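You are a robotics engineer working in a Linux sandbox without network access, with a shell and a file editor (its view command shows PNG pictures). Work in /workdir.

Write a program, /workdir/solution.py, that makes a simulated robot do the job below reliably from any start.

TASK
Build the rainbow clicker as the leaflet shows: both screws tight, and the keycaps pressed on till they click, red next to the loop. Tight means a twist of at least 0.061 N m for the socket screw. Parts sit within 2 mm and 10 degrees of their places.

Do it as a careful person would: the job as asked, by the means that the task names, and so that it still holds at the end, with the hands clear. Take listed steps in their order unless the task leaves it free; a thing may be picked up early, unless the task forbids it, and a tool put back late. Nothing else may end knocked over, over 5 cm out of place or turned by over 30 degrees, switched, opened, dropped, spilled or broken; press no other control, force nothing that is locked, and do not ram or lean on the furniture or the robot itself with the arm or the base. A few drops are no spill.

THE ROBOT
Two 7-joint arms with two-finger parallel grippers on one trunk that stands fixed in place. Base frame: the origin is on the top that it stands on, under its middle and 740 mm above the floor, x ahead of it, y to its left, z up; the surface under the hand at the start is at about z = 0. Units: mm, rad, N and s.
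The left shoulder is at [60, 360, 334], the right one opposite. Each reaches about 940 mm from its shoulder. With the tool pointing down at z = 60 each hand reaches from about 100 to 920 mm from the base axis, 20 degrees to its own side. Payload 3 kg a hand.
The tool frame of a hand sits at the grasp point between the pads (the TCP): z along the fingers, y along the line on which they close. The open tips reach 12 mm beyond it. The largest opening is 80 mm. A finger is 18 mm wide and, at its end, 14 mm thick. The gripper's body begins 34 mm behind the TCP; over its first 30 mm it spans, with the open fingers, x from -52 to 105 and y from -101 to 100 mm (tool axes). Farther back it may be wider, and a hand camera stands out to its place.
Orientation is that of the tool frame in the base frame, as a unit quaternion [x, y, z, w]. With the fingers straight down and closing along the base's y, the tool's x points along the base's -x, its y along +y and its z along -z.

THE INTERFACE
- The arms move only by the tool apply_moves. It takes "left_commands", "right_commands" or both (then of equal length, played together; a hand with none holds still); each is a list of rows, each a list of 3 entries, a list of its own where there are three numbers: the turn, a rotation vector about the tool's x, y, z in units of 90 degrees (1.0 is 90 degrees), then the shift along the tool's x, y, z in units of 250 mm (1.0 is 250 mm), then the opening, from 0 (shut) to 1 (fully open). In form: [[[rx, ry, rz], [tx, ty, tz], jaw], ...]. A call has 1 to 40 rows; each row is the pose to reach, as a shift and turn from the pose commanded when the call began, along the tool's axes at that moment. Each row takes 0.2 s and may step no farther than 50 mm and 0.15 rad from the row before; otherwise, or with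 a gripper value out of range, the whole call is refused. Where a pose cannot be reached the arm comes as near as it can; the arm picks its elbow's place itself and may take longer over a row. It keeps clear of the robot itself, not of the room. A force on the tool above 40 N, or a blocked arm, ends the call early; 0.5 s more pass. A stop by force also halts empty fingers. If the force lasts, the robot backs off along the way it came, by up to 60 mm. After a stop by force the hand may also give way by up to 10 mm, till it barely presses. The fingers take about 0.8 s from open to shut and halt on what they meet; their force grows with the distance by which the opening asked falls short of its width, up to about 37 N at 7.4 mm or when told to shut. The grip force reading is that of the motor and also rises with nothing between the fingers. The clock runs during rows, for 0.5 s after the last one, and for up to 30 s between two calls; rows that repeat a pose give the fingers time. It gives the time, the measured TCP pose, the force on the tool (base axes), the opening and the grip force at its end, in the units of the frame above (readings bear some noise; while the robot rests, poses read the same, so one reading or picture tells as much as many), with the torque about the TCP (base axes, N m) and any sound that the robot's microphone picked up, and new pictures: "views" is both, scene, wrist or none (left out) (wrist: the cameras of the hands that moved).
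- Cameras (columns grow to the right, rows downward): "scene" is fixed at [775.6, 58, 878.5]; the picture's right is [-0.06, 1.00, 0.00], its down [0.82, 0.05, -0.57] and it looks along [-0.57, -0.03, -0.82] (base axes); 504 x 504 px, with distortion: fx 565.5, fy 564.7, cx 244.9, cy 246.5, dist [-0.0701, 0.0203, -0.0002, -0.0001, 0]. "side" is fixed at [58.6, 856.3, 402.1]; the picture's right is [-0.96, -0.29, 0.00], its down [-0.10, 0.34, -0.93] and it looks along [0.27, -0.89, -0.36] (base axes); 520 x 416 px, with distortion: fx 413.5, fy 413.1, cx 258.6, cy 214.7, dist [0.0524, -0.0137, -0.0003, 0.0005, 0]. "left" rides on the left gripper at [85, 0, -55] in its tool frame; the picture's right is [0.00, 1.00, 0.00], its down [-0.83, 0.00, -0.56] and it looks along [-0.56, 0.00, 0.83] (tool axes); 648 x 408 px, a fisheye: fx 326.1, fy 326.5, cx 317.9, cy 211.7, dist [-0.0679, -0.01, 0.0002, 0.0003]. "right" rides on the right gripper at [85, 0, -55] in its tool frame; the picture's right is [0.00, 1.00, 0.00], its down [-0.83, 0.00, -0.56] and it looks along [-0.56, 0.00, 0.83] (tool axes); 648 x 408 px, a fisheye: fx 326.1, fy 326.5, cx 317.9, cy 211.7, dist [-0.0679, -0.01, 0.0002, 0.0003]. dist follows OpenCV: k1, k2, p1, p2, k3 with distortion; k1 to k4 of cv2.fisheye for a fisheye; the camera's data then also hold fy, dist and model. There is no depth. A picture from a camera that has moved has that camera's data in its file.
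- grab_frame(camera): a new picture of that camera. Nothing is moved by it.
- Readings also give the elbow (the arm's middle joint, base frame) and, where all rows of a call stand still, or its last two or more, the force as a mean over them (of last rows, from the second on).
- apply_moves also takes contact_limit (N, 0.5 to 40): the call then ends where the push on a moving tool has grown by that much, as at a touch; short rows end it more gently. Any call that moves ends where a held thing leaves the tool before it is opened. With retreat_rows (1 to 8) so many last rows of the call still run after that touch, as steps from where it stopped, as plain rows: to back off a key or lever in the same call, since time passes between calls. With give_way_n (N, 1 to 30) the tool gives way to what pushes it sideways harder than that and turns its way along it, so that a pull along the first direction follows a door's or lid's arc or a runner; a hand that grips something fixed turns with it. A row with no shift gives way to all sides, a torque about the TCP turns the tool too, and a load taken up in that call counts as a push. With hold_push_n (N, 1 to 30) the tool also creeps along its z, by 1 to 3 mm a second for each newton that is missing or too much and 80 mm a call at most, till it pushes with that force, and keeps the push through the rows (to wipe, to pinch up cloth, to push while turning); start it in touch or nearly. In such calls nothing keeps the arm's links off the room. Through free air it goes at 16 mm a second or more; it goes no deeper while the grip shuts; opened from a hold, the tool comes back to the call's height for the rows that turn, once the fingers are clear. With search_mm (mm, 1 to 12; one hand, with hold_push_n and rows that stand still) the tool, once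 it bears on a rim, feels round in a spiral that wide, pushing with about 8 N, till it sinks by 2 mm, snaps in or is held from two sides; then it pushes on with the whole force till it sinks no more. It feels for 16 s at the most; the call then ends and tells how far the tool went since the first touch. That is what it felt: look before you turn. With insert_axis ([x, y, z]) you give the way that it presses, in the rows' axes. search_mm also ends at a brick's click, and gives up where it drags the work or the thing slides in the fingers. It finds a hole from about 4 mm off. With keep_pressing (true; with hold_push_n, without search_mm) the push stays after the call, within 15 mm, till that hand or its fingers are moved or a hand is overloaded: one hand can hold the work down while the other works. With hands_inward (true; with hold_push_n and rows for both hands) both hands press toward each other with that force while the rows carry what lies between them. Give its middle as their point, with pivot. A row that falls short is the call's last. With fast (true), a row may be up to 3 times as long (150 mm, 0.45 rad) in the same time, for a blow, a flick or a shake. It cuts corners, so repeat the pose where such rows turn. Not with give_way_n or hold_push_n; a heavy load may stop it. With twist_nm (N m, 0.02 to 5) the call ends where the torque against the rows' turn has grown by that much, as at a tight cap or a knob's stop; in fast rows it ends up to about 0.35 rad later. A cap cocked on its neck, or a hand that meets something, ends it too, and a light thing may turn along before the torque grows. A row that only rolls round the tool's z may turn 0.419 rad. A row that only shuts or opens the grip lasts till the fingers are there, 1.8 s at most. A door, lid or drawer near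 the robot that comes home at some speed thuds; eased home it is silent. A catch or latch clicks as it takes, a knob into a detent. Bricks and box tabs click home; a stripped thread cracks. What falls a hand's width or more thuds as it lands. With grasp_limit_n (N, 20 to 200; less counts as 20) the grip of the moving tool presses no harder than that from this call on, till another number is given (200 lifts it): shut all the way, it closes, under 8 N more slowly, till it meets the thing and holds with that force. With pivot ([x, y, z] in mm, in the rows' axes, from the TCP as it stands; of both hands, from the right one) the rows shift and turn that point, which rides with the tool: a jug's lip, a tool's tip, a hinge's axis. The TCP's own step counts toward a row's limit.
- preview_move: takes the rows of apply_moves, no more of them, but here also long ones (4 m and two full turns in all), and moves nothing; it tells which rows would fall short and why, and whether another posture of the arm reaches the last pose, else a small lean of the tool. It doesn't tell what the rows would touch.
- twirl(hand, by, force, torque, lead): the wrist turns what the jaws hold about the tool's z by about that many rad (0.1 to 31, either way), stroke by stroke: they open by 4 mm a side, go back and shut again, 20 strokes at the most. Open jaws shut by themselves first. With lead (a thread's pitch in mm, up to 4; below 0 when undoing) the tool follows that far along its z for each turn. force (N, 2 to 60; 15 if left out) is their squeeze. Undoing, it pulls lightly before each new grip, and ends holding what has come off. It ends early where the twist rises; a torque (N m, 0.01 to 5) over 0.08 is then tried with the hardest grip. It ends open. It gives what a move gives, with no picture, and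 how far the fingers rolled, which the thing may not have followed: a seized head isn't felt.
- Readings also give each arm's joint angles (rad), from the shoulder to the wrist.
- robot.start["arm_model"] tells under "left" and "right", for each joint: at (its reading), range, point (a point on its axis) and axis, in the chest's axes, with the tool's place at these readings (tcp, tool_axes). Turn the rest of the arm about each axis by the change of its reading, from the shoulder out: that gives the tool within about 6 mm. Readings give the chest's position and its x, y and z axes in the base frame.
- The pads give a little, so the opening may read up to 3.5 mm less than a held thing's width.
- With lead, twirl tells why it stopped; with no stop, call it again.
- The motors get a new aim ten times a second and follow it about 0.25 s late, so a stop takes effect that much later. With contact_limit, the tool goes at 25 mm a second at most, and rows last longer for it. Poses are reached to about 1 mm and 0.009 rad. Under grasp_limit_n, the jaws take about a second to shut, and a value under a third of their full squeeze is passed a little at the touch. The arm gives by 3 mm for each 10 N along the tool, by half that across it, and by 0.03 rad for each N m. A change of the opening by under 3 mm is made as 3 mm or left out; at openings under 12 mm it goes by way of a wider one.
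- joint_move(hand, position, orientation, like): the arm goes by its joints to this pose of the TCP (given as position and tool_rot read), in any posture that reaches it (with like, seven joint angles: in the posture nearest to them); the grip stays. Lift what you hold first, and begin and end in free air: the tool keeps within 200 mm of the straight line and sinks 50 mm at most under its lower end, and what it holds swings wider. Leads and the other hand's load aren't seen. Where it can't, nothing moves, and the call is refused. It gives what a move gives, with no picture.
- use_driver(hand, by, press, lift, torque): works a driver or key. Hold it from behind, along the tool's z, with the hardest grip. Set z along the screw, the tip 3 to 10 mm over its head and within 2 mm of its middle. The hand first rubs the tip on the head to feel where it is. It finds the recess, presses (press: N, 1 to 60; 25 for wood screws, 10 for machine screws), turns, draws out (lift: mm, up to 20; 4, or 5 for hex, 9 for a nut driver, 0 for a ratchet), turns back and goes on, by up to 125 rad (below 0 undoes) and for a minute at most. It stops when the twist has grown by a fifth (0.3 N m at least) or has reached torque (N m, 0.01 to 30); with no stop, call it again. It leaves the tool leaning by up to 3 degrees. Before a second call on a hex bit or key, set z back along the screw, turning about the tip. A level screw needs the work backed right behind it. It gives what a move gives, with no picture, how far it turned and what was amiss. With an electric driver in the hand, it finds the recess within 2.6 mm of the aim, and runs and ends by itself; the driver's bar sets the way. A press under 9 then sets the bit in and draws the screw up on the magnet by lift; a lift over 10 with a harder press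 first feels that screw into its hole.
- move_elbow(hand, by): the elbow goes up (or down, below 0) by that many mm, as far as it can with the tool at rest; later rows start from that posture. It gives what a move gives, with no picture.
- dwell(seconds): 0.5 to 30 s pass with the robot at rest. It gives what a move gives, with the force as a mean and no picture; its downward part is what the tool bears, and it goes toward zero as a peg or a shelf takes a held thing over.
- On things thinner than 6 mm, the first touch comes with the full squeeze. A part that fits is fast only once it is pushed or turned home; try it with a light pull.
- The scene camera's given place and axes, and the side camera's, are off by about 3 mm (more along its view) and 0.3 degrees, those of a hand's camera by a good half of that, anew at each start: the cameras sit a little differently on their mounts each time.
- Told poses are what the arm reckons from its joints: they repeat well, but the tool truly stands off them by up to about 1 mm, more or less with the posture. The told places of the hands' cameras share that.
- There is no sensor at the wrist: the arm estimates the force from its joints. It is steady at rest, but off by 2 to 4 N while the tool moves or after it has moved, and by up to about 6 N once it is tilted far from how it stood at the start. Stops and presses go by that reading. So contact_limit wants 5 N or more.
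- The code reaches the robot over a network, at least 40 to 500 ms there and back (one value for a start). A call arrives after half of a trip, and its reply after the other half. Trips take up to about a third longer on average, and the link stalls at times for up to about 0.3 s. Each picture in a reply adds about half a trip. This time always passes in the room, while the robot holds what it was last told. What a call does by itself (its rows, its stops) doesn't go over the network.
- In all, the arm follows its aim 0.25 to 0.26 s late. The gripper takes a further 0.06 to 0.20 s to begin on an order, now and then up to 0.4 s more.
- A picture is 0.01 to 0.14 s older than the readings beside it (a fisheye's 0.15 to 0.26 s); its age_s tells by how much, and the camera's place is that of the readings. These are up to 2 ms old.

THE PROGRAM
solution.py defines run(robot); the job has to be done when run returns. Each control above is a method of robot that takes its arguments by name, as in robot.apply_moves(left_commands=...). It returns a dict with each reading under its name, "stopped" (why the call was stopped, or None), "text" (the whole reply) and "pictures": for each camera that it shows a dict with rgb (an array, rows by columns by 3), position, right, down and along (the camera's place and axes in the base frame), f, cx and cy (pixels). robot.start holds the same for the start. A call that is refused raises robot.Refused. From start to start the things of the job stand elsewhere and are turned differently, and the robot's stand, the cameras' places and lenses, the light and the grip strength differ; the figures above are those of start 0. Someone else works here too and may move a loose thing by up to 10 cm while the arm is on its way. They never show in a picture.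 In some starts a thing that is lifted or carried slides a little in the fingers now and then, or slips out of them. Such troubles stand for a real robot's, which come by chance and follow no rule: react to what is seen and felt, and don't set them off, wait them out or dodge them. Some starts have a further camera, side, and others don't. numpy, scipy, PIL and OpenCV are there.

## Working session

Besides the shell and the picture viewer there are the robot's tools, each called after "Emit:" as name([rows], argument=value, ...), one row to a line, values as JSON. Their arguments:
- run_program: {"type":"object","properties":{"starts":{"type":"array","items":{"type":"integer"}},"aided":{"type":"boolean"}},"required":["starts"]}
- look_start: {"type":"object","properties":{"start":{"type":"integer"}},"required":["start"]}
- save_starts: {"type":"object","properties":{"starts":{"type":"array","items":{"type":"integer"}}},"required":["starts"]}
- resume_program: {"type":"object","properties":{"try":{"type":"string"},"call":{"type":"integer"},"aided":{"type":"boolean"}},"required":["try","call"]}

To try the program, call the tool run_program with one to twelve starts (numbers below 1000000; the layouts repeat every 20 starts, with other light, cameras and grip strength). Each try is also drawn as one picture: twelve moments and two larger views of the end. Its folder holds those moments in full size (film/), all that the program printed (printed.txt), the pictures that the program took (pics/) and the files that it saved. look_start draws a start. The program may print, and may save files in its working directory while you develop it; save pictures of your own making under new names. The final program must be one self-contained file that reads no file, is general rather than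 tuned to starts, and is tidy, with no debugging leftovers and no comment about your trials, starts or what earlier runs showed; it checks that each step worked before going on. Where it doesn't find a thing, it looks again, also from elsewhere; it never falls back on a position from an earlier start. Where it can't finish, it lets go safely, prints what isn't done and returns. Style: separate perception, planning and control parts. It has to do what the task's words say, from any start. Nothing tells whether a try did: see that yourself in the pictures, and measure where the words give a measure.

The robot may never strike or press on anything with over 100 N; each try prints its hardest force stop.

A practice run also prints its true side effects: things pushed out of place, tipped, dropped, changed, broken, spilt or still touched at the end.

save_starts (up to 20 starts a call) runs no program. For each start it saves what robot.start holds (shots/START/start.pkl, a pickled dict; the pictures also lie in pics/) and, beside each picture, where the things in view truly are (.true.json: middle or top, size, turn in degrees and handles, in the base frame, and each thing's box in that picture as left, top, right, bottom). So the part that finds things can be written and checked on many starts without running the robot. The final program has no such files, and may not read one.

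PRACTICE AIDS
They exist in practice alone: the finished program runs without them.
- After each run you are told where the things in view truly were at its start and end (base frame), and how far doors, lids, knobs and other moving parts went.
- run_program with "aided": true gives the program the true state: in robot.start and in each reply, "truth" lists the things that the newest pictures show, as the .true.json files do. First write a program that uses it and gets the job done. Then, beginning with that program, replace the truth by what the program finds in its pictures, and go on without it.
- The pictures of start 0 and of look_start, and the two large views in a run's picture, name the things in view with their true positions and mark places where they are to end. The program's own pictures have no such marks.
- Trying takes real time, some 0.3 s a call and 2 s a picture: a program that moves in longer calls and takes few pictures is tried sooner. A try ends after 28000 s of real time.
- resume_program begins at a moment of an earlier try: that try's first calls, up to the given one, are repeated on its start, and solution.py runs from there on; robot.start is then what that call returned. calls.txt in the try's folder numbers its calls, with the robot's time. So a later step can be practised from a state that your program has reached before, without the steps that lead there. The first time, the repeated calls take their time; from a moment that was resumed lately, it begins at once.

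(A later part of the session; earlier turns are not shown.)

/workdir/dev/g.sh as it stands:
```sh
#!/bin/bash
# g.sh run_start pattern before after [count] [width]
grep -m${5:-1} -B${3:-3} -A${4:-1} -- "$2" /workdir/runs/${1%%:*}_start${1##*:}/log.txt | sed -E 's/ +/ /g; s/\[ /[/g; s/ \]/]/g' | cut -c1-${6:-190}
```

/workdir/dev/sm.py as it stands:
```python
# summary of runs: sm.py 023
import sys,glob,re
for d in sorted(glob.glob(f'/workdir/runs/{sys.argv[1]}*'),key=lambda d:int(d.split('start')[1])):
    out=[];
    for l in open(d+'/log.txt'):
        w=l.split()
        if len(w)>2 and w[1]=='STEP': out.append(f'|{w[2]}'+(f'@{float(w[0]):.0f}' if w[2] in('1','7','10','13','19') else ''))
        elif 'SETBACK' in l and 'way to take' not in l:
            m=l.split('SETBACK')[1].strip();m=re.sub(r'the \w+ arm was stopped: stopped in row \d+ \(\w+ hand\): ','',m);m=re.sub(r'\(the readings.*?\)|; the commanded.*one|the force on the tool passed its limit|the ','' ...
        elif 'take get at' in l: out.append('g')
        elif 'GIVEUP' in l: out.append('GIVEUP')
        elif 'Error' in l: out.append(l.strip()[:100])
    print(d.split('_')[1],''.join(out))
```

Emit:
run_program(starts=[262,263,266,268,273,275,277,279,281,284,296,298], aided=true)

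```text
start 262: the program ran to its end; ended at 1910 s after 1106 calls; force stops 0; side effects: none; picture: runs/059_start262/film.png
truly, at the start (base frame, mm): key switch middle [175.0, 190.0, 7.0], turned -114.0 degrees; key switch middle [304.0, 190.0, 7.0], turned 92.0 degrees; key switch middle [191.0, 51.0, 15.0], turned -11.0 degrees; key switch middle [388.0, 66.0, 15.0], turned -24.0 degrees; key switch middle [383.0, -74.0, 15.0], turned 68.0 degrees; key switch middle [49.0, 98.0, 7.0], turned 150.0 degrees; top plate middle [342.0, -128.0, 18.0], turned -85.0 degrees; keycap middle [362.0, -315.0, 12.0], turned -133.0 degrees; keycap middle [196.0, -377.0, 4.0], turned -39.0 degrees; keycap middle [346.0, -275.0, 12.0], turned -158.0 degrees; keycap middle [275.0, -289.0, 12.0], turned -103.0 degrees; keycap middle [356.0, -404.0, 10.0], turned 6.0 degrees; keycap middle [214.0, -314.0, 12.0], turned -115.0 degrees; socket screw middle [439.0, 76.0, 1.0], turned 56.0 degrees; socket screw middle [410.0, 27.0, 9.0], turned -146.0 degrees; clicker leaflet middle [587.0, -101.0, 130.0], turned -86.0 degrees
truly, at the end (base frame, mm): key switch middle [257.0, -200.0, 26.0], turned -176.0 degrees; key switch middle [253.0, -149.0, 26.0], turned -176.0 degrees; key switch middle [251.0, -123.0, 26.0], turned -86.0 degrees; key switch middle [249.0, -97.0, 26.0], turned -86.0 degrees; key switch middle [248.0, -71.0, 26.0], turned 4.0 degrees; key switch middle [255.0, -175.0, 26.0], turned -86.0 degrees; top plate middle [252.0, -136.0, 26.0], turned -86.0 degrees; keycap middle [248.0, -71.0, 39.0], turned 94.0 degrees; keycap middle [249.0, -97.0, 39.0], turned -86.0 degrees; keycap middle [251.0, -123.0, 39.0], turned -176.0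 degrees; keycap middle [253.0, -149.0, 39.0], turned -85.0 degrees; keycap middle [255.0, -175.0, 39.0], turned -86.0 degrees; keycap middle [257.0, -200.0, 39.0], turned -86.0 degrees; socket screw middle [259.0, -230.0, 25.0], turned -80.0 degrees; socket screw middle [246.0, -42.0, 25.0], turned 157.0 degrees; hex screwdriver middle [405.0, -360.0, 58.0], turned -86.0 degrees
The clicker is built.

start 263: the program ran to its end; ended at 1573 s after 1034 calls; force stops 0; side effects: none; picture: runs/059_start263/film.png
truly, at the start (base frame, mm): key switch middle [270.0, 170.0, 13.0], turned 34.0 degrees; key switch middle [237.0, 123.0, 13.0], turned -41.0 degrees; key switch middle [166.0, 235.0, 5.0], turned 146.0 degrees; key switch middle [444.0, -240.0, 13.0], turned -31.0 degrees; key switch middle [341.0, 130.0, 13.0], turned -85.0 degrees; key switch middle [198.0, 56.0, 5.0], turned -11.0 degrees; top plate middle [374.0, -89.0, 16.0], turned -84.0 degrees; keycap middle [369.0, -290.0, 10.0], turned -74.0 degrees; keycap middle [292.0, -372.0, 9.0], turned -139.0 degrees; keycap middle [364.0, -246.0, 10.0], turned -81.0 degrees; keycap middle [302.0, -224.0, 10.0], turned -88.0 degrees; keycap middle [397.0, -348.0, 10.0], turned -55.0 degrees; keycap middle [239.0, -326.0, 7.0], turned 82.0 degrees; socket screw middle [457.0, 137.0, -1.0], turned 136.0 degrees; socket screw middle [417.0, 27.0, 7.0], turned -107.0 degrees; hex screwdriver middle [442.0, -318.0, 56.0], turned -84.0 degrees
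truly, at the end (base frame, mm): key switch middle [286.0, -110.0, 24.0], turned 95.0 degrees; key switch middle [288.0, -137.0, 24.0], turned -85.0 degrees; key switch middle [291.0, -162.0, 24.0], turned 95.0 degrees; key switch middle [279.0, -33.0, 24.0], turned 5.0 degrees; key switch middle [281.0, -59.0, 24.0], turned 5.0 degrees; key switch middle [284.0, -85.0, 24.0], turned -85.0 degrees; top plate middle [285.0, -97.0, 24.0], turned -85.0 degrees; keycap middle [279.0, -33.0, 37.0], turned -85.0 degrees; keycap middle [281.0, -59.0, 37.0], turned -175.0 degrees; keycap middle [284.0, -85.0, 37.0], turned -85.0 degrees; keycap middle [286.0, -110.0, 37.0], turned -175.0 degrees; keycap middle [288.0, -137.0, 37.0], turned 95.0 degrees; keycap middle [291.0, -162.0, 37.0], turned 5.0 degrees; socket screw middle [294.0, -191.0, 23.0], turned -64.0 degrees; socket screw middle [277.0, -4.0, 23.0], turned 173.0 degrees; hex screwdriver middle [441.0, -319.0, 56.0], turned -85.0 degrees
The clicker is built.

start 266: the program ran to its end; ended at 2053 s after 1192 calls; force stops 0; side effects: none; picture: runs/059_start266/film.png
truly, at the start (base frame, mm): key switch middle [178.0, 142.0, 9.0], turned 112.0 degrees; key switch middle [73.0, 182.0, 1.0], turned -125.0 degrees; key switch middle [278.0, 334.0, 1.0], turned 46.0 degrees; key switch middle [369.0, -47.0, 9.0], turned 149.0 degrees; key switch middle [381.0, -139.0, 1.0], turned 124.0 degrees; key switch middle [264.0, 263.0, 1.0], turned -68.0 degrees; top plate middle [287.0, -25.0, 11.0], turned -97.0 degrees; keycap middle [240.0, -221.0, 6.0], turned -87.0 degrees; keycap middle [141.0, -257.0, 6.0], turned 52.0 degrees; keycap middle [245.0, -176.0, 6.0], turned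 -94.0 degrees; keycap middle [89.0, -155.0, -2.0], turned -74.0 degrees; keycap middle [234.0, -266.0, 6.0], turned -80.0 degrees; keycap middle [185.0, -215.0, 6.0], turned -108.0 degrees; socket screw middle [341.0, 152.0, 3.0], turned -76.0 degrees; socket screw middle [356.0, 77.0, 3.0], turned -52.0 degrees; clicker leaflet middle [554.0, 14.0, 124.0], turned -95.0 degrees
truly, at the end (base frame, mm): key switch middle [193.0, -53.0, 20.0], turned 83.0 degrees; key switch middle [196.0, -27.0, 20.0], turned -97.0 degrees; key switch middle [190.0, -79.0, 20.0], turned 83.0 degrees; key switch middle [202.0, 24.0, 20.0], turned 83.0 degrees; key switch middle [199.0, -1.0, 20.0], turned -7.0 degrees; key switch middle [205.0, 50.0, 20.0], turned -7.0 degrees; top plate middle [198.0, -14.0, 20.0], turned -97.0 degrees; keycap middle [205.0, 50.0, 32.0], turned -97.0 degrees; keycap middle [202.0, 24.0, 32.0], turned 83.0 degrees; keycap middle [199.0, -1.0, 32.0], turned 173.0 degrees; keycap middle [196.0, -27.0, 32.0], turned -7.0 degrees; keycap middle [193.0, -53.0, 32.0], turned -97.0 degrees; keycap middle [190.0, -79.0, 32.0], turned -97.0 degrees; socket screw middle [209.0, 79.0, 19.0], turned -72.0 degrees; socket screw middle [187.0, -108.0, 19.0], turned -82.0 degrees; folded yellow t-shirt middle [352.0, -477.0, 30.0], turned -95.0 degrees
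The clicker is built.

start 268: the program ran to its end; ended at 1458 s after 958 calls; force stops 0; side effects: none; picture: runs/059_start268/film.png
truly, at the start (base frame, mm): key switch middle [233.0, 154.0, 17.0], turned -14.0 degrees; key switch middle [234.0, 373.0, 9.0], turned 122.0 degrees; key switch middle [254.0, 261.0, 17.0], turned 86.0 degrees; key switch middle [442.0, -34.0, 17.0], turned -94.0 degrees; key switch middle [423.0, 106.0, 17.0], turned 152.0 degrees; key switch middle [271.0, 213.0, 17.0], turned 87.0 degrees; top plate middle [360.0, 48.0, 20.0], turned -93.0 degrees; keycap middle [325.0, -129.0, 14.0], turned 141.0 degrees; keycap middle [189.0, -209.0, 11.0], turned -94.0 degrees; keycap middle [341.0, -91.0, 14.0], turned 87.0 degrees; keycap middle [253.0, -79.0, 14.0], turned -23.0 degrees; keycap middle [342.0, -208.0, 14.0], turned -36.0 degrees; keycap middle [194.0, -125.0, 12.0], turned 168.0 degrees; socket screw middle [530.0, 253.0, 3.0], turned 73.0 degrees; socket screw middle [483.0, 228.0, 3.0], turned -120.0 degrees; hex screwdriver middle [392.0, -189.0, 60.0], turned -93.0 degrees
truly, at the end (base frame, mm): key switch middle [272.0, 67.0, 28.0], turned 87.0 degrees; key switch middle [268.0, 15.0, 28.0], turned 177.0 degrees; key switch middle [273.0, 93.0, 28.0], turned 177.0 degrees; key switch middle [267.0, -11.0, 28.0], turned 176.0 degrees; key switch middle [275.0, 118.0, 28.0], turned 86.0 degrees; key switch middle [270.0, 41.0, 28.0], turned 176.0 degrees; top plate middle [271.0, 54.0, 28.0], turned -93.0 degrees; keycap middle [275.0, 118.0, 41.0], turned 86.0 degrees; keycap middle [273.0, 93.0, 41.0], turned -4.0 degrees; keycap middle [272.0, 67.0, 41.0], turned 176.0 degrees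; keycap middle [270.0, 41.0, 41.0], turned 176.0 degrees; keycap middle [268.0, 15.0, 41.0], turned -94.0 degrees; keycap middle [267.0, -11.0, 41.0], turned 176.0 degrees; socket screw middle [265.0, -40.0, 28.0], turned -61.0 degrees; socket screw middle [277.0, 148.0, 28.0], turned -167.0 degrees; yellow t-shirt middle [483.0, 479.0, 33.0], its own corners (two of the hem, then the upper outer ends) [[486.0, 413.0, 1.0], [484.0, 462.0, 1.0], [585.0, 507.0, 1.0], [408.0, 429.0, 1.0]], the middle of its top edge [501.0, 557.0, 2.0], 19% lying open
The clicker is built.

start 273: the program ran to its end; ended at 2125 s after 1290 calls; force stops 0; side effects: none; picture: runs/059_start273/film.png
truly, at the start (base frame, mm): key switch middle [254.0, 100.0, 10.0], turned -123.0 degrees; key switch middle [283.0, 136.0, 10.0], turned 168.0 degrees; key switch middle [68.0, -97.0, 10.0], turned 9.0 degrees; key switch middle [389.0, -191.0, 18.0], turned -88.0 degrees; key switch middle [422.0, -253.0, 18.0], turned -126.0 degrees; key switch middle [104.0, 112.0, 10.0], turned 23.0 degrees; top plate middle [333.0, -187.0, 20.0], turned -89.0 degrees; keycap middle [310.0, -387.0, 15.0], turned -79.0 degrees; keycap middle [177.0, -413.0, 11.0], turned -103.0 degrees; keycap middle [310.0, -342.0, 15.0], turned -86.0 degrees; keycap middle [221.0, -332.0, 15.0], turned -23.0 degrees; keycap middle [311.0, -432.0, 15.0], turned -72.0 degrees; keycap middle [270.0, -387.0, 15.0], turned 110.0 degrees; socket screw middle [450.0, -6.0, 3.0], turned -40.0 degrees; socket screw middle [410.0, -94.0, 11.0], turned -110.0 degrees; hex screwdriver middle [381.0, -421.0, 61.0], turned -89.0 degrees
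truly, at the end (base frame, mm): key switch middle [283.0, -226.0, 29.0], turned -91.0 degrees; key switch middle [284.0, -200.0, 29.0], turned 179.0 degrees; key switch middle [284.0, -174.0, 29.0], turned -1.0 degrees; key switch middle [285.0, -122.0, 29.0], turned 179.0 degrees; key switch middle [284.0, -148.0, 29.0], turned -91.0 degrees; key switch middle [283.0, -253.0, 29.0], turned 89.0 degrees; top plate middle [284.0, -188.0, 28.0], turned -91.0 degrees; keycap middle [285.0, -122.0, 41.0], turned 179.0 degrees; keycap middle [284.0, -148.0, 41.0], turned -91.0 degrees; keycap middle [284.0, -174.0, 41.0], turned 179.0 degrees; keycap middle [284.0, -200.0, 41.0], turned -1.0 degrees; keycap middle [283.0, -226.0, 41.0], turned -1.0 degrees; keycap middle [283.0, -253.0, 41.0], turned 89.0 degrees; socket screw middle [285.0, -93.0, 28.0], turned -20.0 degrees; socket screw middle [282.0, -281.0, 28.0], turned -139.0 degrees; hex screwdriver middle [418.0, -424.0, 61.0], turned -91.0 degrees
The clicker is built.

start 275: the program ran to its end; ended at 2273 s after 1176 calls; force stops 0; side effects: none; picture: runs/059_start275/film.png
truly, at the start (base frame, mm): key switch middle [291.0, 308.0, 0.0], turned 35.0 degrees; key switch middle [222.0, 155.0, 8.0], turned -122.0 degrees; key switch middle [129.0, 213.0, 0.0], turned -174.0 degrees; key switch middle [319.0, 224.0, 8.0], turned 130.0 degrees; key switch middle [431.0, 43.0, 8.0], turned -82.0 degrees; key switch middle [234.0, 212.0, 8.0], turned -67.0 degrees; top plate middle [352.0, 0.0, 11.0], turned -91.0 degrees; keycap middle [325.0, -199.0, 5.0], turned -81.0 degrees; keycap middle [233.0, -242.0, 5.0], turned 176.0 degrees; keycap middle [325.0, -154.0, 5.0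], turned -88.0 degrees; keycap middle [255.0, -129.0, 5.0], turned 179.0 degrees; keycap middle [383.0, -285.0, -3.0], turned 90.0 degrees; keycap middle [206.0, -202.0, 5.0], turned 71.0 degrees; socket screw middle [377.0, 190.0, 2.0], turned -64.0 degrees; socket screw middle [462.0, 136.0, -6.0], turned 63.0 degrees; yellow t-shirt middle [454.0, 436.0, 24.0], its own corners (two of the hem, then the upper outer ends) [[460.0, 371.0, -8.0], [456.0, 419.0, -8.0], [554.0, 469.0, -8.0], [381.0, 383.0, -8.0]], the middle of its top edge [468.0, 515.0, -7.0], 19% lying open
truly, at the end (base frame, mm): key switch middle [261.0, -11.0, 19.0], turned -91.0 degrees; key switch middle [261.0, -63.0, 19.0], turned -91.0 degrees; key switch middle [262.0, 67.0, 19.0], turned 179.0 degrees; key switch middle [262.0, 41.0, 19.0], turned 0.0 degrees; key switch middle [262.0, 15.0, 19.0], turned 0.0 degrees; top plate middle [261.0, 2.0, 19.0], turned -91.0 degrees; keycap middle [262.0, 67.0, 32.0], turned -91.0 degrees; keycap middle [262.0, 41.0, 32.0], turned 89.0 degrees; keycap middle [262.0, 15.0, 32.0], turned 180.0 degrees; keycap middle [261.0, -11.0, 32.0], turned 180.0 degrees; keycap middle [261.0, -37.0, 32.0], turned 89.0 degrees; keycap middle [261.0, -63.0, 32.0], turned -1.0 degrees; socket screw middle [262.0, 96.0, 19.0], turned 105.0 degrees; socket screw middle [261.0, -92.0, 19.0], turned -63.0 degrees; folded yellow t-shirt middle [464.0, -442.0, 30.0], turned -89.0 degrees; yellow t-shirt middle [454.0, 436.0, 24.0], its own corners (two of the hem, then the upper outer ends) [[460.0, 371.0, -8.0], [456.0, 419.0, -8.0], [554.0, 469.0, -8.0], [381.0, 383.0, -8.0]], the middle of its top edge [468.0, 515.0, -7.0], 19% lying open
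The clicker is built.

start 277: the program ran to its end; ended at 1544 s after 922 calls; force stops 0; side effects: none; picture: runs/059_start277/film.png
truly, at the start (base frame, mm): key switch middle [170.0, 222.0, 7.0], turned 9.0 degrees; key switch middle [184.0, 317.0, 7.0], turned -25.0 degrees; key switch middle [284.0, 243.0, 15.0], turned -101.0 degrees; key switch middle [438.0, 154.0, 7.0], turned 37.0 degrees; key switch middle [419.0, 277.0, 15.0], turned 32.0 degrees; key switch middle [289.0, 354.0, 7.0], turned 92.0 degrees; top plate middle [341.0, 43.0, 17.0], turned -87.0 degrees; keycap middle [325.0, -158.0, 12.0], turned -77.0 degrees; keycap middle [139.0, -85.0, 4.0], turned 86.0 degrees; keycap middle [323.0, -113.0, 12.0], turned -84.0 degrees; keycap middle [155.0, -135.0, 4.0], turned -109.0 degrees; keycap middle [327.0, -203.0, 12.0], turned -70.0 degrees; keycap middle [270.0, -160.0, 12.0], turned -98.0 degrees; socket screw middle [413.0, 240.0, 9.0], turned -176.0 degrees; socket screw middle [346.0, 170.0, 9.0], turned -46.0 degrees; hex screwdriver middle [396.0, -189.0, 58.0], turned -87.0 degrees
truly, at the end (base frame, mm): key switch middle [252.0, 54.0, 26.0], turned 3.0 degrees; key switch middle [253.0, 28.0, 26.0], turned 3.0 degrees; key switch middle [249.0, 105.0, 26.0], turned 3.0 degrees; key switch middle [255.0, -24.0, 26.0], turned 93.0 degrees; key switch middle [250.0, 79.0, 26.0], turned 93.0 degrees; key switch middle [254.0, 2.0, 26.0], turned 93.0 degrees; top plate middle [252.0, 41.0, 26.0], turned -87.0 degrees; keycap middle [249.0, 105.0, 38.0], turned -88.0 degrees; keycap middle [250.0, 79.0, 38.0], turned 92.0 degrees; keycap middle [252.0, 54.0, 38.0], turned 3.0 degrees; keycap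 middle [253.0, 28.0, 38.0], turned -178.0 degrees; keycap middle [254.0, 2.0, 38.0], turned 3.0 degrees; keycap middle [255.0, -24.0, 38.0], turned -177.0 degrees; socket screw middle [256.0, -54.0, 25.0], turned -155.0 degrees; socket screw middle [248.0, 134.0, 25.0], turned -107.0 degrees; yellow t-shirt middle [419.0, 484.0, 31.0], its own corners (two of the hem, then the upper outer ends) [[429.0, 419.0, -1.0], [422.0, 467.0, -1.0], [517.0, 523.0, -2.0], [349.0, 427.0, -2.0]], the middle of its top edge [429.0, 563.0, -1.0], 19% lying open
The clicker is built.

start 279: the program ran to its end; ended at 2991 s after 1817 calls; force stops 0; side effects: none; picture: runs/059_start279/film.png
truly, at the start (base frame, mm): key switch middle [167.0, 113.0, 8.0], turned -107.0 degrees; key switch middle [284.0, 184.0, 16.0], turned -11.0 degrees; key switch middle [232.0, 304.0, 8.0], turned -139.0 degrees; key switch middle [431.0, -46.0, 8.0], turned 166.0 degrees; key switch middle [375.0, -10.0, 16.0], turned -19.0 degrees; key switch middle [173.0, 203.0, 8.0], turned -6.0 degrees; top plate middle [326.0, 12.0, 19.0], turned -95.0 degrees; keycap middle [307.0, -186.0, 13.0], turned -119.0 degrees; keycap middle [214.0, -269.0, 5.0], turned 127.0 degrees; keycap middle [289.0, -141.0, 13.0], turned -92.0 degrees; keycap middle [157.0, -119.0, 11.0], turned 138.0 degrees; keycap middle [285.0, -262.0, 11.0], turned 0.0 degrees; keycap middle [230.0, -181.0, 13.0], turned -106.0 degrees; socket screw middle [439.0, 230.0, 7.0], turned 24.0 degrees; socket screw middle [432.0, 72.0, 2.0], turned 150.0 degrees; clicker leaflet middle [587.0, 22.0, 131.0], turned -92.0 degrees
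truly, at the end (base frame, mm): key switch middle [238.0, 34.0, 27.0], turned 176.0 degrees; key switch middle [234.0, -18.0, 27.0], turned 85.0 degrees; key switch middle [243.0, 86.0, 27.0], turned 175.0 degrees; key switch middle [232.0, -44.0, 27.0], turned -95.0 degrees; key switch middle [241.0, 60.0, 27.0], turned -95.0 degrees; key switch middle [236.0, 8.0, 27.0], turned 85.0 degrees; top plate middle [237.0, 21.0, 27.0], turned -95.0 degrees; keycap middle [243.0, 86.0, 40.0], turned -94.0 degrees; keycap middle [241.0, 60.0, 40.0], turned 176.0 degrees; keycap middle [238.0, 34.0, 40.0], turned 175.0 degrees; keycap middle [236.0, 8.0, 40.0], turned 175.0 degrees; keycap middle [234.0, -18.0, 40.0], turned 85.0 degrees; keycap middle [232.0, -44.0, 40.0], turned 175.0 degrees; socket screw middle [229.0, -73.0, 27.0], turned -35.0 degrees; socket screw middle [251.0, 114.0, 33.0], turned 87.0 degrees; folded yellow t-shirt middle [406.0, -438.0, 38.0], turned -93.0 degrees
GIVEUP 10
The clicker is built.

start 281: the program ran to its end; ended at 1732 s after 1036 calls; force stops 0; side effects: none; picture: runs/059_start281/film.png
truly, at the start (base frame, mm): key switch middle [174.0, 74.0, 7.0], turned -131.0 degrees; key switch middle [125.0, 240.0, 7.0], turned -46.0 degrees; key switch middle [285.0, 281.0, 4.0], turned -85.0 degrees; key switch middle [405.0, -86.0, 15.0], turned -108.0 degrees; key switch middle [312.0, 118.0, 15.0], turned -81.0 degrees; key switch middle [240.0, 215.0, 15.0], turned 101.0 degrees; top plate middle [338.0, -17.0, 17.0], turned -93.0 degrees; keycap middle [302.0, -215.0, 12.0], turned -83.0 degrees; keycap middle [155.0, -286.0, 4.0], turned 3.0 degrees; keycap middle [305.0, -170.0, 12.0],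 turned -90.0 degrees; keycap middle [76.0, -53.0, 4.0], turned -117.0 degrees; keycap middle [300.0, -260.0, 12.0], turned -76.0 degrees; keycap middle [257.0, -236.0, 12.0], turned 173.0 degrees; socket screw middle [402.0, 126.0, 9.0], turned -102.0 degrees; socket screw middle [380.0, 95.0, 9.0], turned -68.0 degrees; hex screwdriver middle [370.0, -254.0, 58.0], turned -93.0 degrees
truly, at the end (base frame, mm): key switch middle [248.0, -25.0, 26.0], turned 177.0 degrees; key switch middle [245.0, -77.0, 26.0], turned 87.0 degrees; key switch middle [246.0, -51.0, 26.0], turned -93.0 degrees; key switch middle [252.0, 53.0, 26.0], turned -3.0 degrees; key switch middle [249.0, 1.0, 26.0], turned -93.0 degrees; key switch middle [251.0, 27.0, 26.0], turned 177.0 degrees; top plate middle [249.0, -12.0, 26.0], turned -93.0 degrees; keycap middle [252.0, 53.0, 38.0], turned -93.0 degrees; keycap middle [251.0, 27.0, 38.0], turned -93.0 degrees; keycap middle [249.0, 1.0, 38.0], turned 177.0 degrees; keycap middle [248.0, -25.0, 38.0], turned -93.0 degrees; keycap middle [246.0, -51.0, 38.0], turned 177.0 degrees; keycap middle [245.0, -77.0, 38.0], turned 87.0 degrees; socket screw middle [244.0, -106.0, 25.0], turned -105.0 degrees; socket screw middle [254.0, 82.0, 25.0], turned -81.0 degrees; folded yellow t-shirt middle [431.0, -464.0, 36.0], turned -92.0 degrees
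The clicker is built.

start 284: the program ran to its end; ended at 1468 s after 936 calls; force stops 0; side effects: none; picture: runs/059_start284/film.png
truly, at the start (base frame, mm): key switch middle [240.0, 237.0, 6.0], turned 133.0 degrees; key switch middle [193.0, 62.0, 6.0], turned 33.0 degrees; key switch middle [349.0, 229.0, 6.0], turned -126.0 degrees; key switch middle [428.0, -57.0, 14.0], turned 13.0 degrees; key switch middle [455.0, 152.0, 14.0], turned -108.0 degrees; key switch middle [239.0, 312.0, 6.0], turned 173.0 degrees; top plate middle [350.0, -61.0, 17.0], turned -96.0 degrees; keycap middle [305.0, -258.0, 11.0], turned -86.0 degrees; keycap middle [93.0, -168.0, 3.0], turned -97.0 degrees; keycap middle [310.0, -213.0, 11.0], turned -93.0 degrees; keycap middle [255.0, -207.0, 11.0], turned -114.0 degrees; keycap middle [304.0, -336.0, 8.0], turned 168.0 degrees; keycap middle [211.0, -255.0, 11.0], turned 148.0 degrees; socket screw middle [422.0, 143.0, 8.0], turned -160.0 degrees; socket screw middle [436.0, 27.0, 8.0], turned -94.0 degrees; hex screwdriver middle [371.0, -300.0, 57.0], turned -96.0 degrees
truly, at the end (base frame, mm): key switch middle [268.0, 13.0, 25.0], turned 174.0 degrees; key switch middle [260.0, -65.0, 25.0], turned 84.0 degrees; key switch middle [263.0, -39.0, 25.0], turned -96.0 degrees; key switch middle [266.0, -13.0, 25.0], turned 84.0 degrees; key switch middle [254.0, -116.0, 25.0], turned -6.0 degrees; key switch middle [257.0, -91.0, 25.0], turned -96.0 degrees; top plate middle [261.0, -52.0, 25.0], turned -96.0 degrees; keycap middle [268.0, 13.0, 38.0], turned -96.0 degrees; keycap middle [266.0, -13.0, 38.0], turned -96.0 degrees; keycap middle [263.0, -39.0, 38.0], turned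 174.0 degrees; keycap middle [260.0, -65.0, 38.0], turned -96.0 degrees; keycap middle [257.0, -91.0, 38.0], turned 84.0 degrees; keycap middle [254.0, -116.0, 38.0], turned 174.0 degrees; socket screw middle [251.0, -145.0, 25.0], turned -28.0 degrees; socket screw middle [271.0, 42.0, 25.0], turned -82.0 degrees; folded yellow t-shirt middle [421.0, -513.0, 36.0], turned -95.0 degrees
The clicker is built.

start 296: the program ran to its end; ended at 2151 s after 1275 calls; force stops 0; side effects: none; picture: runs/059_start296/film.png
truly, at the start (base frame, mm): key switch middle [224.0, 315.0, 13.0], turned -134.0 degrees; key switch middle [308.0, 365.0, 5.0], turned 163.0 degrees; key switch middle [169.0, 320.0, 2.0], turned -23.0 degrees; key switch middle [424.0, 28.0, 13.0], turned -125.0 degrees; key switch middle [485.0, 145.0, 5.0], turned -25.0 degrees; key switch middle [296.0, 194.0, 13.0], turned 135.0 degrees; top plate middle [346.0, 48.0, 16.0], turned -89.0 degrees; keycap middle [323.0, -153.0, 10.0], turned -79.0 degrees; keycap middle [230.0, -209.0, 10.0], turned 171.0 degrees; keycap middle [322.0, -108.0, 10.0], turned -86.0 degrees; keycap middle [203.0, -138.0, 10.0], turned -165.0 degrees; keycap middle [334.0, -193.0, 10.0], turned -153.0 degrees; keycap middle [268.0, -153.0, 10.0], turned -100.0 degrees; socket screw middle [381.0, 271.0, 7.0], turned -59.0 degrees; socket screw middle [357.0, 226.0, 7.0], turned -106.0 degrees; hex screwdriver middle [393.0, -187.0, 56.0], turned -89.0 degrees
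truly, at the end (base frame, mm): key switch middle [255.0, 86.0, 24.0], turned -180.0 degrees; key switch middle [255.0, 8.0, 24.0], turned -180.0 degrees; key switch middle [255.0, 35.0, 24.0], turned 90.0 degrees; key switch middle [255.0, 61.0, 24.0], turned -180.0 degrees; key switch middle [256.0, -17.0, 24.0], turned 90.0 degrees; key switch middle [255.0, 112.0, 24.0], turned -180.0 degrees; top plate middle [255.0, 47.0, 24.0], turned -90.0 degrees; keycap middle [255.0, 112.0, 37.0], turned -90.0 degrees; keycap middle [255.0, 86.0, 37.0], turned -180.0 degrees; keycap middle [255.0, 61.0, 37.0], turned 1.0 degrees; keycap middle [255.0, 35.0, 37.0], turned 90.0 degrees; keycap middle [255.0, 8.0, 37.0], turned -179.0 degrees; keycap middle [256.0, -17.0, 37.0], turned -179.0 degrees; socket screw middle [256.0, -46.0, 23.0], turned -59.0 degrees; socket screw middle [255.0, 142.0, 23.0], turned -56.0 degrees; yellow t-shirt middle [440.0, 486.0, 29.0], its own corners (two of the hem, then the upper outer ends) [[447.0, 420.0, -3.0], [442.0, 469.0, -3.0], [539.0, 521.0, -3.0], [367.0, 431.0, -3.0]], the middle of its top edge [452.0, 564.0, -3.0], 19% lying open
The clicker is built.

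start 298: the program ran to its end; ended at 2277 s after 1614 calls; force stops 1, the hardest at 46 N; side effects: none; picture: runs/059_start298/film.png
truly, at the start (base frame, mm): key switch middle [289.0, 251.0, 7.0], turned -68.0 degrees; key switch middle [39.0, 129.0, 7.0], turned -16.0 degrees; key switch middle [168.0, 110.0, 15.0], turned -67.0 degrees; key switch middle [386.0, 69.0, 15.0], turned 62.0 degrees; key switch middle [415.0, -133.0, 15.0], turned 135.0 degrees; key switch middle [135.0, 275.0, 7.0], turned 56.0 degrees; top plate middle [334.0, -53.0, 17.0], turned -83.0 degrees; keycap middle [332.0, -255.0, 12.0], turned -73.0 degrees; keycap middle [224.0, -303.0, 12.0], turned -57.0 degrees; keycap middle [327.0, -210.0, 12.0], turned -80.0 degrees; keycap middle [197.0, -233.0, 9.0], turned -83.0 degrees; keycap middle [337.0, -299.0, 12.0], turned -66.0 degrees; keycap middle [277.0, -261.0, 12.0], turned -94.0 degrees; socket screw middle [394.0, 150.0, 9.0], turned -59.0 degrees; socket screw middle [319.0, 102.0, 9.0], turned -163.0 degrees; hex screwdriver middle [406.0, -281.0, 58.0], turned -83.0 degrees
truly, at the end (base frame, mm): key switch middle [245.0, -73.0, 26.0], turned 6.0 degrees; key switch middle [248.0, -99.0, 26.0], turned -84.0 degrees; key switch middle [240.0, -21.0, 26.0], turned -84.0 degrees; key switch middle [237.0, 4.0, 26.0], turned 6.0 degrees; key switch middle [251.0, -125.0, 26.0], turned -174.0 degrees; key switch middle [135.0, 275.0, 7.0], turned 56.0 degrees; top plate middle [244.0, -60.0, 26.0], turned -84.0 degrees; keycap middle [237.0, 4.0, 38.0], turned -84.0 degrees; keycap middle [240.0, -21.0, 38.0], turned 7.0 degrees; keycap middle [387.0, -43.0, 12.0], turned 0.0 degrees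; keycap middle [245.0, -73.0, 38.0], turned 6.0 degrees; keycap middle [248.0, -99.0, 38.0], turned 7.0 degrees; keycap middle [251.0, -125.0, 38.0], turned -174.0 degrees; socket screw middle [254.0, -154.0, 25.0], turned -45.0 degrees; socket screw middle [233.0, 33.0, 25.0], turned -145.0 degrees; folded yellow t-shirt middle [500.0, -479.0, 36.0], turned -82.0 degrees
GIVEUP 3
GIVEUP 15
The clicker is built.
```

```bash
cd /workdir && python dev/sm.py 059 | cut -c1-800; dev/g.sh 059:279 "STEP 10" 0 400 1 170 | grep -v "fit_standing\|take see\|spin\| press \|pick v\|grip \|change True" | head -90 | cut -c1-170
```

```text
start262 |0|0|1@126|2|3|4g|5g|6|7@566|8g|9g|10@878|11|12|13@1323g|14g|15|16|17g|18g|19@1884|20
start263 |0|0|1@96|2|3|4|5|6|7@403|8g|9g|10@649|11|12|13@1045|14g|15|16g|17g|18g|19@1550|20
start266 |0|0|1@112|2|3[held thing left tool v30]|4|5|6|7@548|8|9g|10@841|11[found no way to reach holder v87]g|12|13@1419|14g|15[held thing left tool v117]|16|17g[found no way to lay blue keycap down v132]|18|19@2026|20
start268 |0|0|1@98|2|3|4|5|6|7@404|8g|9g|10@680|11|12|13@1004g|14g|15|16|17|18g|19@1439|20
start273 |0|0g|1@404|2g|3|4|5|6|7@801|8|9g|10@1062|11|12|13@1641|14g|15|16|17|18|19@2096|20
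start275 |0|0|1@123|2|3|4[held thing left tool v35]|5|6ggg|7@894|8g|9gg|10@1239|11|12[screwdriver has slid in fingers v116][found no way to lay screwdriver down v116]g|13@1803|14|15|16|17g|18|19@2244|20
start277 |0|0|1@113|2|3|4g|5|6|7@493|8g|9g|10@778|11|12|13@1156|14|15|16|17|18|19@1514|20
start279 |0|0|1@99|2|3|4|5|6|7@439|8g|9g|10@777[screw does not turn v92][key misses screw v94]+++++GIVEUP|11[screw does not turn v138][key misses screw v140]++++|12|13@2435g|14g|15|16g|17g|18|19@2965|20
start281 |0|0|1@108|2|3|4|5gg|6g|7@618|8g|9g|10@909|11|12|13@1289|14g|15|16g|17g|18|19@1712|20
start284 |0|0|1@96|2|3|4|5|6|7@379|8|9g|10@602|11|12|13@1032|14|15|16|17g|18|19@1434|20
start296 |0|0|1@116|2|3|4gg[held thing left tool v38]ggg|5|6g|7@812|8g[held thing left tool v83]|9g[held thing left tool v99]g|10@1250|11|12|13@1617|14|15|16[held thing left tool v144]gg|17g|18|19@2125|20
start298 |0|0|1@100|2|3[switch is no longer where it was v30][arm was blocked (arm near robot's body) v35]++++++++++++GIVEUP|4|5g[held thing left tool v49]|6|7@549[held thing left tool v62]|8|9g|10@801|11|12|13@1251|14|15[yellow keycap does not click v117][yellow keycap has slid in fingers v121]++++++[yellow keycap does not sit in its place v157]+++++GIVEUP|16g|17[left arm was stopped: stopped (left hand):  at 46 N  v189]|18|19@2259|20
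 776.7 STEP 10 tighten -94.0 real 936
 801.8 take take the screwdriver right c0 [351.9 -226.04 92.07] y-94.1 t180.0 [0.2 -0.3 0.3 3. 0.2 0.4 -1.2] cpu0.1
 818.5 take bring the screwdriver to its place right c32 [243.96 113.07 116.71] y126.0 t179.8 [0.8 0.2 0.4 2.4 -0.2 0.6 -2.1] cpu0.6
 819.3 fit_driver v91 (array([0., 0., 0.]), array([0., 0., 0.]), 'TRUE [0.6 -0.4 -0.2] y15.0 t0')
 819.3 fit_case v91 [-0.42 -0.15 0.01] ag0.70 es0.80
 828.9 fit_case v92 [0.16 -0.1 0.01] ag0.70 es0.81
 828.9 tip [0.09 -0. 84.83] -> [-0.38 -0.6 84.63]
 908.5 SETBACK the screw does not turn v92
 917.8 take bring the screwdriver to its place right c32 [243.64 113.29 116.51] y156.0 t179.6 [1. 0.2 0.2 2.4 -0.1 0.6 -2.7] cpu0.3
 918.7 fit_driver v93 (array([0., 0., 0.]), array([0., 0., 0.]), 'TRUE [1. 0.3 0.2] y45.0 t0')
 918.7 fit_case v93 [-1.36 0.07 -0.46] ag0.67 es0.68
 928.3 fit_case v94 [0.04 -0. 0.05] ag0.60 es0.84
 928.3 tip [-0.38 -0.6 84.63] -> [0.37 -0.6 84.23]
 948.2 SETBACK the key misses the screw v94
 954.5 take reach the holder right c-9 [351.45 -225.97 91.3] y-94.7 t179.5 [0.5 -0.3 -0.1 3. -0.1 0.5 -1.] cpu0.0
 955.3 fit_driver v95 (array([0., 0., 0.]), array([0., 0., 0.]), 'TRUE [-0.7 0. -0.1] y-95.0 t1')
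 955.3 stow v95 d [-0.55 -0.06 -0.] [0. 0. 0.] ag0.55 es0.86 
 962.5 STOP right the force on the tool changed by as much as was asked None [0.1 -0.1 2.] 23.4
 995.4 fit_case v97 [0.05 0.26 -0.26] ag0.62 es0.82
 995.4 screw_lean [96, 97] [6. -1.26 -0.] TRUE [11.7 -1.4 2.8] y-63.0 t80
 995.4 elbow [-0.88 0.7 1.48 2.74 -1.03 0.99 -2.65] [-0.88 0.14 1.61 2.82 -0.38 0.62 -3.1]
1012.7 take straighten the screw right c-60 [245.3 114.37 47.08] y-95.3 t180.0 [0.5 0.5 0.7 2.3 -0.6 0.5 0.2] cpu0.2
1031.8 fit_case v99 [-0.08 0.03 -0.03] ag0.69 es0.71
1031.8 screw_lean [98, 99] [1.61 -0.5 -0.] TRUE [6.6 -1.4 1.8] y-84.0 t86
1031.8 elbow [-0.1 0.87 1.21 2.33 -1.2 0.88 -2.75] [0.74 0.33 0.4 2.42 -0.29 0.43 -3.33]
1058.3 take take the screwdriver right c0 [354.65 -224.23 92.] y-95.6 t177.4 [0.3 -0.2 0.2 2.9 0.1 0.5 -1.1] cpu0.1
1075.3 take bring the screwdriver to its place right c32 [245.39 114.45 116.76] y156.0 t179.7 [0.8 0.2 0.4 2.4 -0.2 0.6 -2.6] cpu0.4
1076.2 fit_driver v103 (array([0., 0., 0.]), array([0., 0., 0.]), 'TRUE [0.3 -0.3 -0.1] y45.0 t1')
1076.2 fit_case v103 [-0. -0.78 -0.24] ag0.65 es0.73
1085.8 fit_case v104 [0.06 0.76 0.38] ag0.60 es0.81
1085.8 tip [-0.39 -0. 84.89] -> [0.15 -0.5 84.83]
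1137.4 SETBACK the key misses the screw v104
1146.7 take bring the screwdriver to its place right c32 [245.14 114.41 116.7] y156.0 t179.6 [0.9 0.2 0.3 2.4 -0.1 0.6 -2.6] cpu0.3
1147.5 fit_driver v105 (array([0., 0., 0.]), array([0., 0., 0.]), 'TRUE [0.7 0. -0.1] y45.0 t1')
1147.5 fit_case v105 [1.63 -1. 1.17] ag0.65 es0.78
1157.1 fit_case v106 [-0.46 0.09 -0.21] ag0.59 es0.76
1157.1 tip [0.15 -0.5 84.83] -> [0.19 -0.9 84.42]
1164.6 SETBACK the key misses the screw v106
1171.0 take reach the holder right c-9 [351.46 -225.82 91.5] y-94.7 t179.4 [0.4 -0.3 0. 3. 0. 0.5 -1.1] cpu0.0
1171.8 fit_driver v107 (array([0., 0., 0.]), array([0., 0., 0.]), 'TRUE [-0.8 -0.1 -0.9] y-95.0 t1')
1171.8 stow v107 d [-0.63 0.08 -0.] [-0. 0. -0.1] ag0.48 es0.87 
1204.2 fit_case v109 [1.04 0.31 0.19] ag0.61 es0.76
1204.2 screw_lean [108, 109] [1.23 -6.04 -0.] TRUE [6.5 -3.4 2.8] y-29.0 t80
1220.9 take straighten the screw right c-48 [242.47 112.42 47.08] y175.9 t180.0 [0.4 0.5 0.7 2.3 -0.7 0.5 1.8] cpu0.2
1249.9 fit_case v111 [0.06 0.39 -0.07] ag0.64 es0.80
1249.9 screw_lean [110, 111] [3.55 -1.42 -0.] TRUE [8. -1.3 2.8] y-63.0 t80
1259.2 take straighten the screw right c-57 [242.97 112.33 47.08] y-94.1 t180.0 [0.5 0.5 0.7 2.3 -0.6 0.5 0.1] cpu0.1
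1277.7 fit_case v113 [-0.43 -0.02 -1.] ag0.71 es0.77
1277.7 screw_lean [112, 113] [-0.11 0.04 -0.] TRUE [6.4 -0.6 1.8] y3.0 t86
1277.7 elbow [-0.1 0.85 1.21 2.34 -1.19 0.87 -2.75] [0.49 0.37 0.63 2.42 -0.5 0.47 -3.17]
1304.5 take take the screwdriver right c0 [351.86 -225.29 92.07] y-93.2 t180.0 [0. -0.3 0.5 3. 0.3 0.4 -1.3] cpu0.1
1319.4 take bring the screwdriver to its place right c32 [244.52 112.66 116.91] y156.0 t179.7 [0.4 0.3 0.7 2.4 -0.3 0.6 -2.5] cpu0.5
1320.3 fit_driver v117 (array([0., 0., 0.]), array([0., 0., 0.]), 'TRUE [0.8 0.5 -0.4] y45.0 t0')
1320.3 fit_case v117 [-0.77 -0.46 -0.01] ag0.65 es0.78
1330.0 fit_case v118 [0.07 0.11 -0.1] ag0.57 es0.76
1330.0 tip [0.36 -0. 85.03] -> [0.95 -0.3 84.72]
1426.6 SETBACK the key misses the screw v118
1435.6 take bring the screwdriver to its place right c32 [244.41 113.38 116.61] y156.0 t179.3 [0.9 0.2 0.3 2.4 -0.1 0.6 -2.7] cpu0.3
1436.5 fit_driver v119 (array([0., 0., 0.]), array([0., 0., 0.]), 'TRUE [-0.5 0.1 0.3] y45.0 t1')
1436.5 fit_case v119 [0.45 -0.34 1.3] ag0.66 es0.76
1446.1 fit_case v120 [-0.34 0.51 -0.08] ag0.60 es0.77
1446.1 tip [0.95 -0.3 84.72] -> [0.77 -0.7 84.52]
1464.3 SETBACK the key misses the screw v120
1470.6 take reach the holder right c-9 [351.45 -225.93 91.6] y-94.7 t179.2 [0.5 -0.3 -0.1 3. -0. 0.5 -1.1] cpu0.0
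1471.4 fit_driver v121 (array([0., 0., 0.]), array([0., 0., 0.]), 'TRUE [0.1 -0.2 -0.2] y-95.0 t1')
1471.4 stow v121 d [-0.12 -0.03 -0.] [-0. 0. 0.4] ag0.49 es0.89 
1502.2 fit_case v123 [0.68 -0.16 0.07] ag0.60 es0.72
1502.2 screw_lean [122, 123] [-6.03 -3.9 -0.] TRUE [-0.3 -4.7 2.8] y74.0 t80
1521.2 take straighten the screw right c-48 [242.34 112.72 47.08] y-94.0 t180.0 [0.7 0.4 0.5 2.3 -0.4 0.5 -0.] cpu0.2
1540.8 fit_case v125 [-0.12 0.33 -0.19] ag0.72 es0.81
1540.8 screw_lean [124, 125] [0.46 -4.04 -0.] TRUE [6. -4.8 2.8] y83.0 t80
1540.8 elbow [0.04 0.65 1.06 2.36 -0.98 0.69 -2.85] [0.56 0.36 0.57 2.42 -0.44 0.46 -3.21]
1548.7 take straighten the screw right c-49 [242.98 112.8 47.08] y175.9 t180.0 [1.5 0.4 -0.3 2.4 0.3 0.4 1.1] cpu0.1
1567.4 fit_case v127 [-0.4 0.35 -0.42] ag0.64 es0.76
1567.4 screw_lean [126, 127] [0.06 -0.05 -0.] TRUE [5.9 -1.1 1.8] y86.0 t90
1592.1 take take the screwdriver right c0 [351.54 -224.97 92.07] y-93.8 t180.0 [0.3 -0.3 0.1 3. 0.1 0.4 -1.1] cpu0.1
1609.7 take bring the screwdriver to its place right c32 [243.61 113.32 116.71] y156.0 t179.8 [0.9 0.2 0.3 2.4 -0.1 0.6 -2.6] cpu0.4
1610.5 fit_driver v131 (array([0., 0., 0.]), array([0., 0., 0.]), 'TRUE [0.2 0.2 -0.3] y45.0 t0')
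1610.5 fit_case v131 [-0.4 -1.16 0.4] ag0.66 es0.73
1620.2 fit_case v132 [0.01 1.03 -0.47] ag0.63 es0.79
1620.2 tip [-0.25 -0. 84.83] -> [-0.04 -0.7 84.82]
1703.0 SETBACK the screw does not turn v132
1712.8 take bring the screwdriver to its place right c32 [243.57 113.47 116.71] y-174.0 t179.4 [1.1 0.2 0.1 2.4 -0.1 0.6 -3.2] cpu0.3
1712.8 GIVEUP TimeoutError()
1720.0 take reach the holder right c-9 [351.42 -226.32 91.9] y-94.7 t179.4 [0.5 -0.3 -0.1 3. -0. 0.5 -1.] cpu0.0
1720.8 fit_driver v133 (array([0., 0., 0.]), array([0., 0., 0.]), 'TRUE [0. -0.5 -0.] y-94.0 t1')
1720.8 stow v133 d [-0.47 -0.12 -0.] [0. 0. -1.] ag0.54 es0.82 
1734.1 STEP 11 tighten 94.0 real 2451
1750.7 take take the screwdriver right c13 [354.8 -225.31 92.02] y85.1 t177.7 [0.2 -0.2 0.2 2.9 0.1 0.5 2.] cpu0.2
1772.1 take bring the screwdriver to its place right c32 [229.16 -73.84 116.8] y-174.0 t179.8 [1.6 -0.3 -0.7 2.9 -0.4 0.5 -3.1] cpu0.9
```

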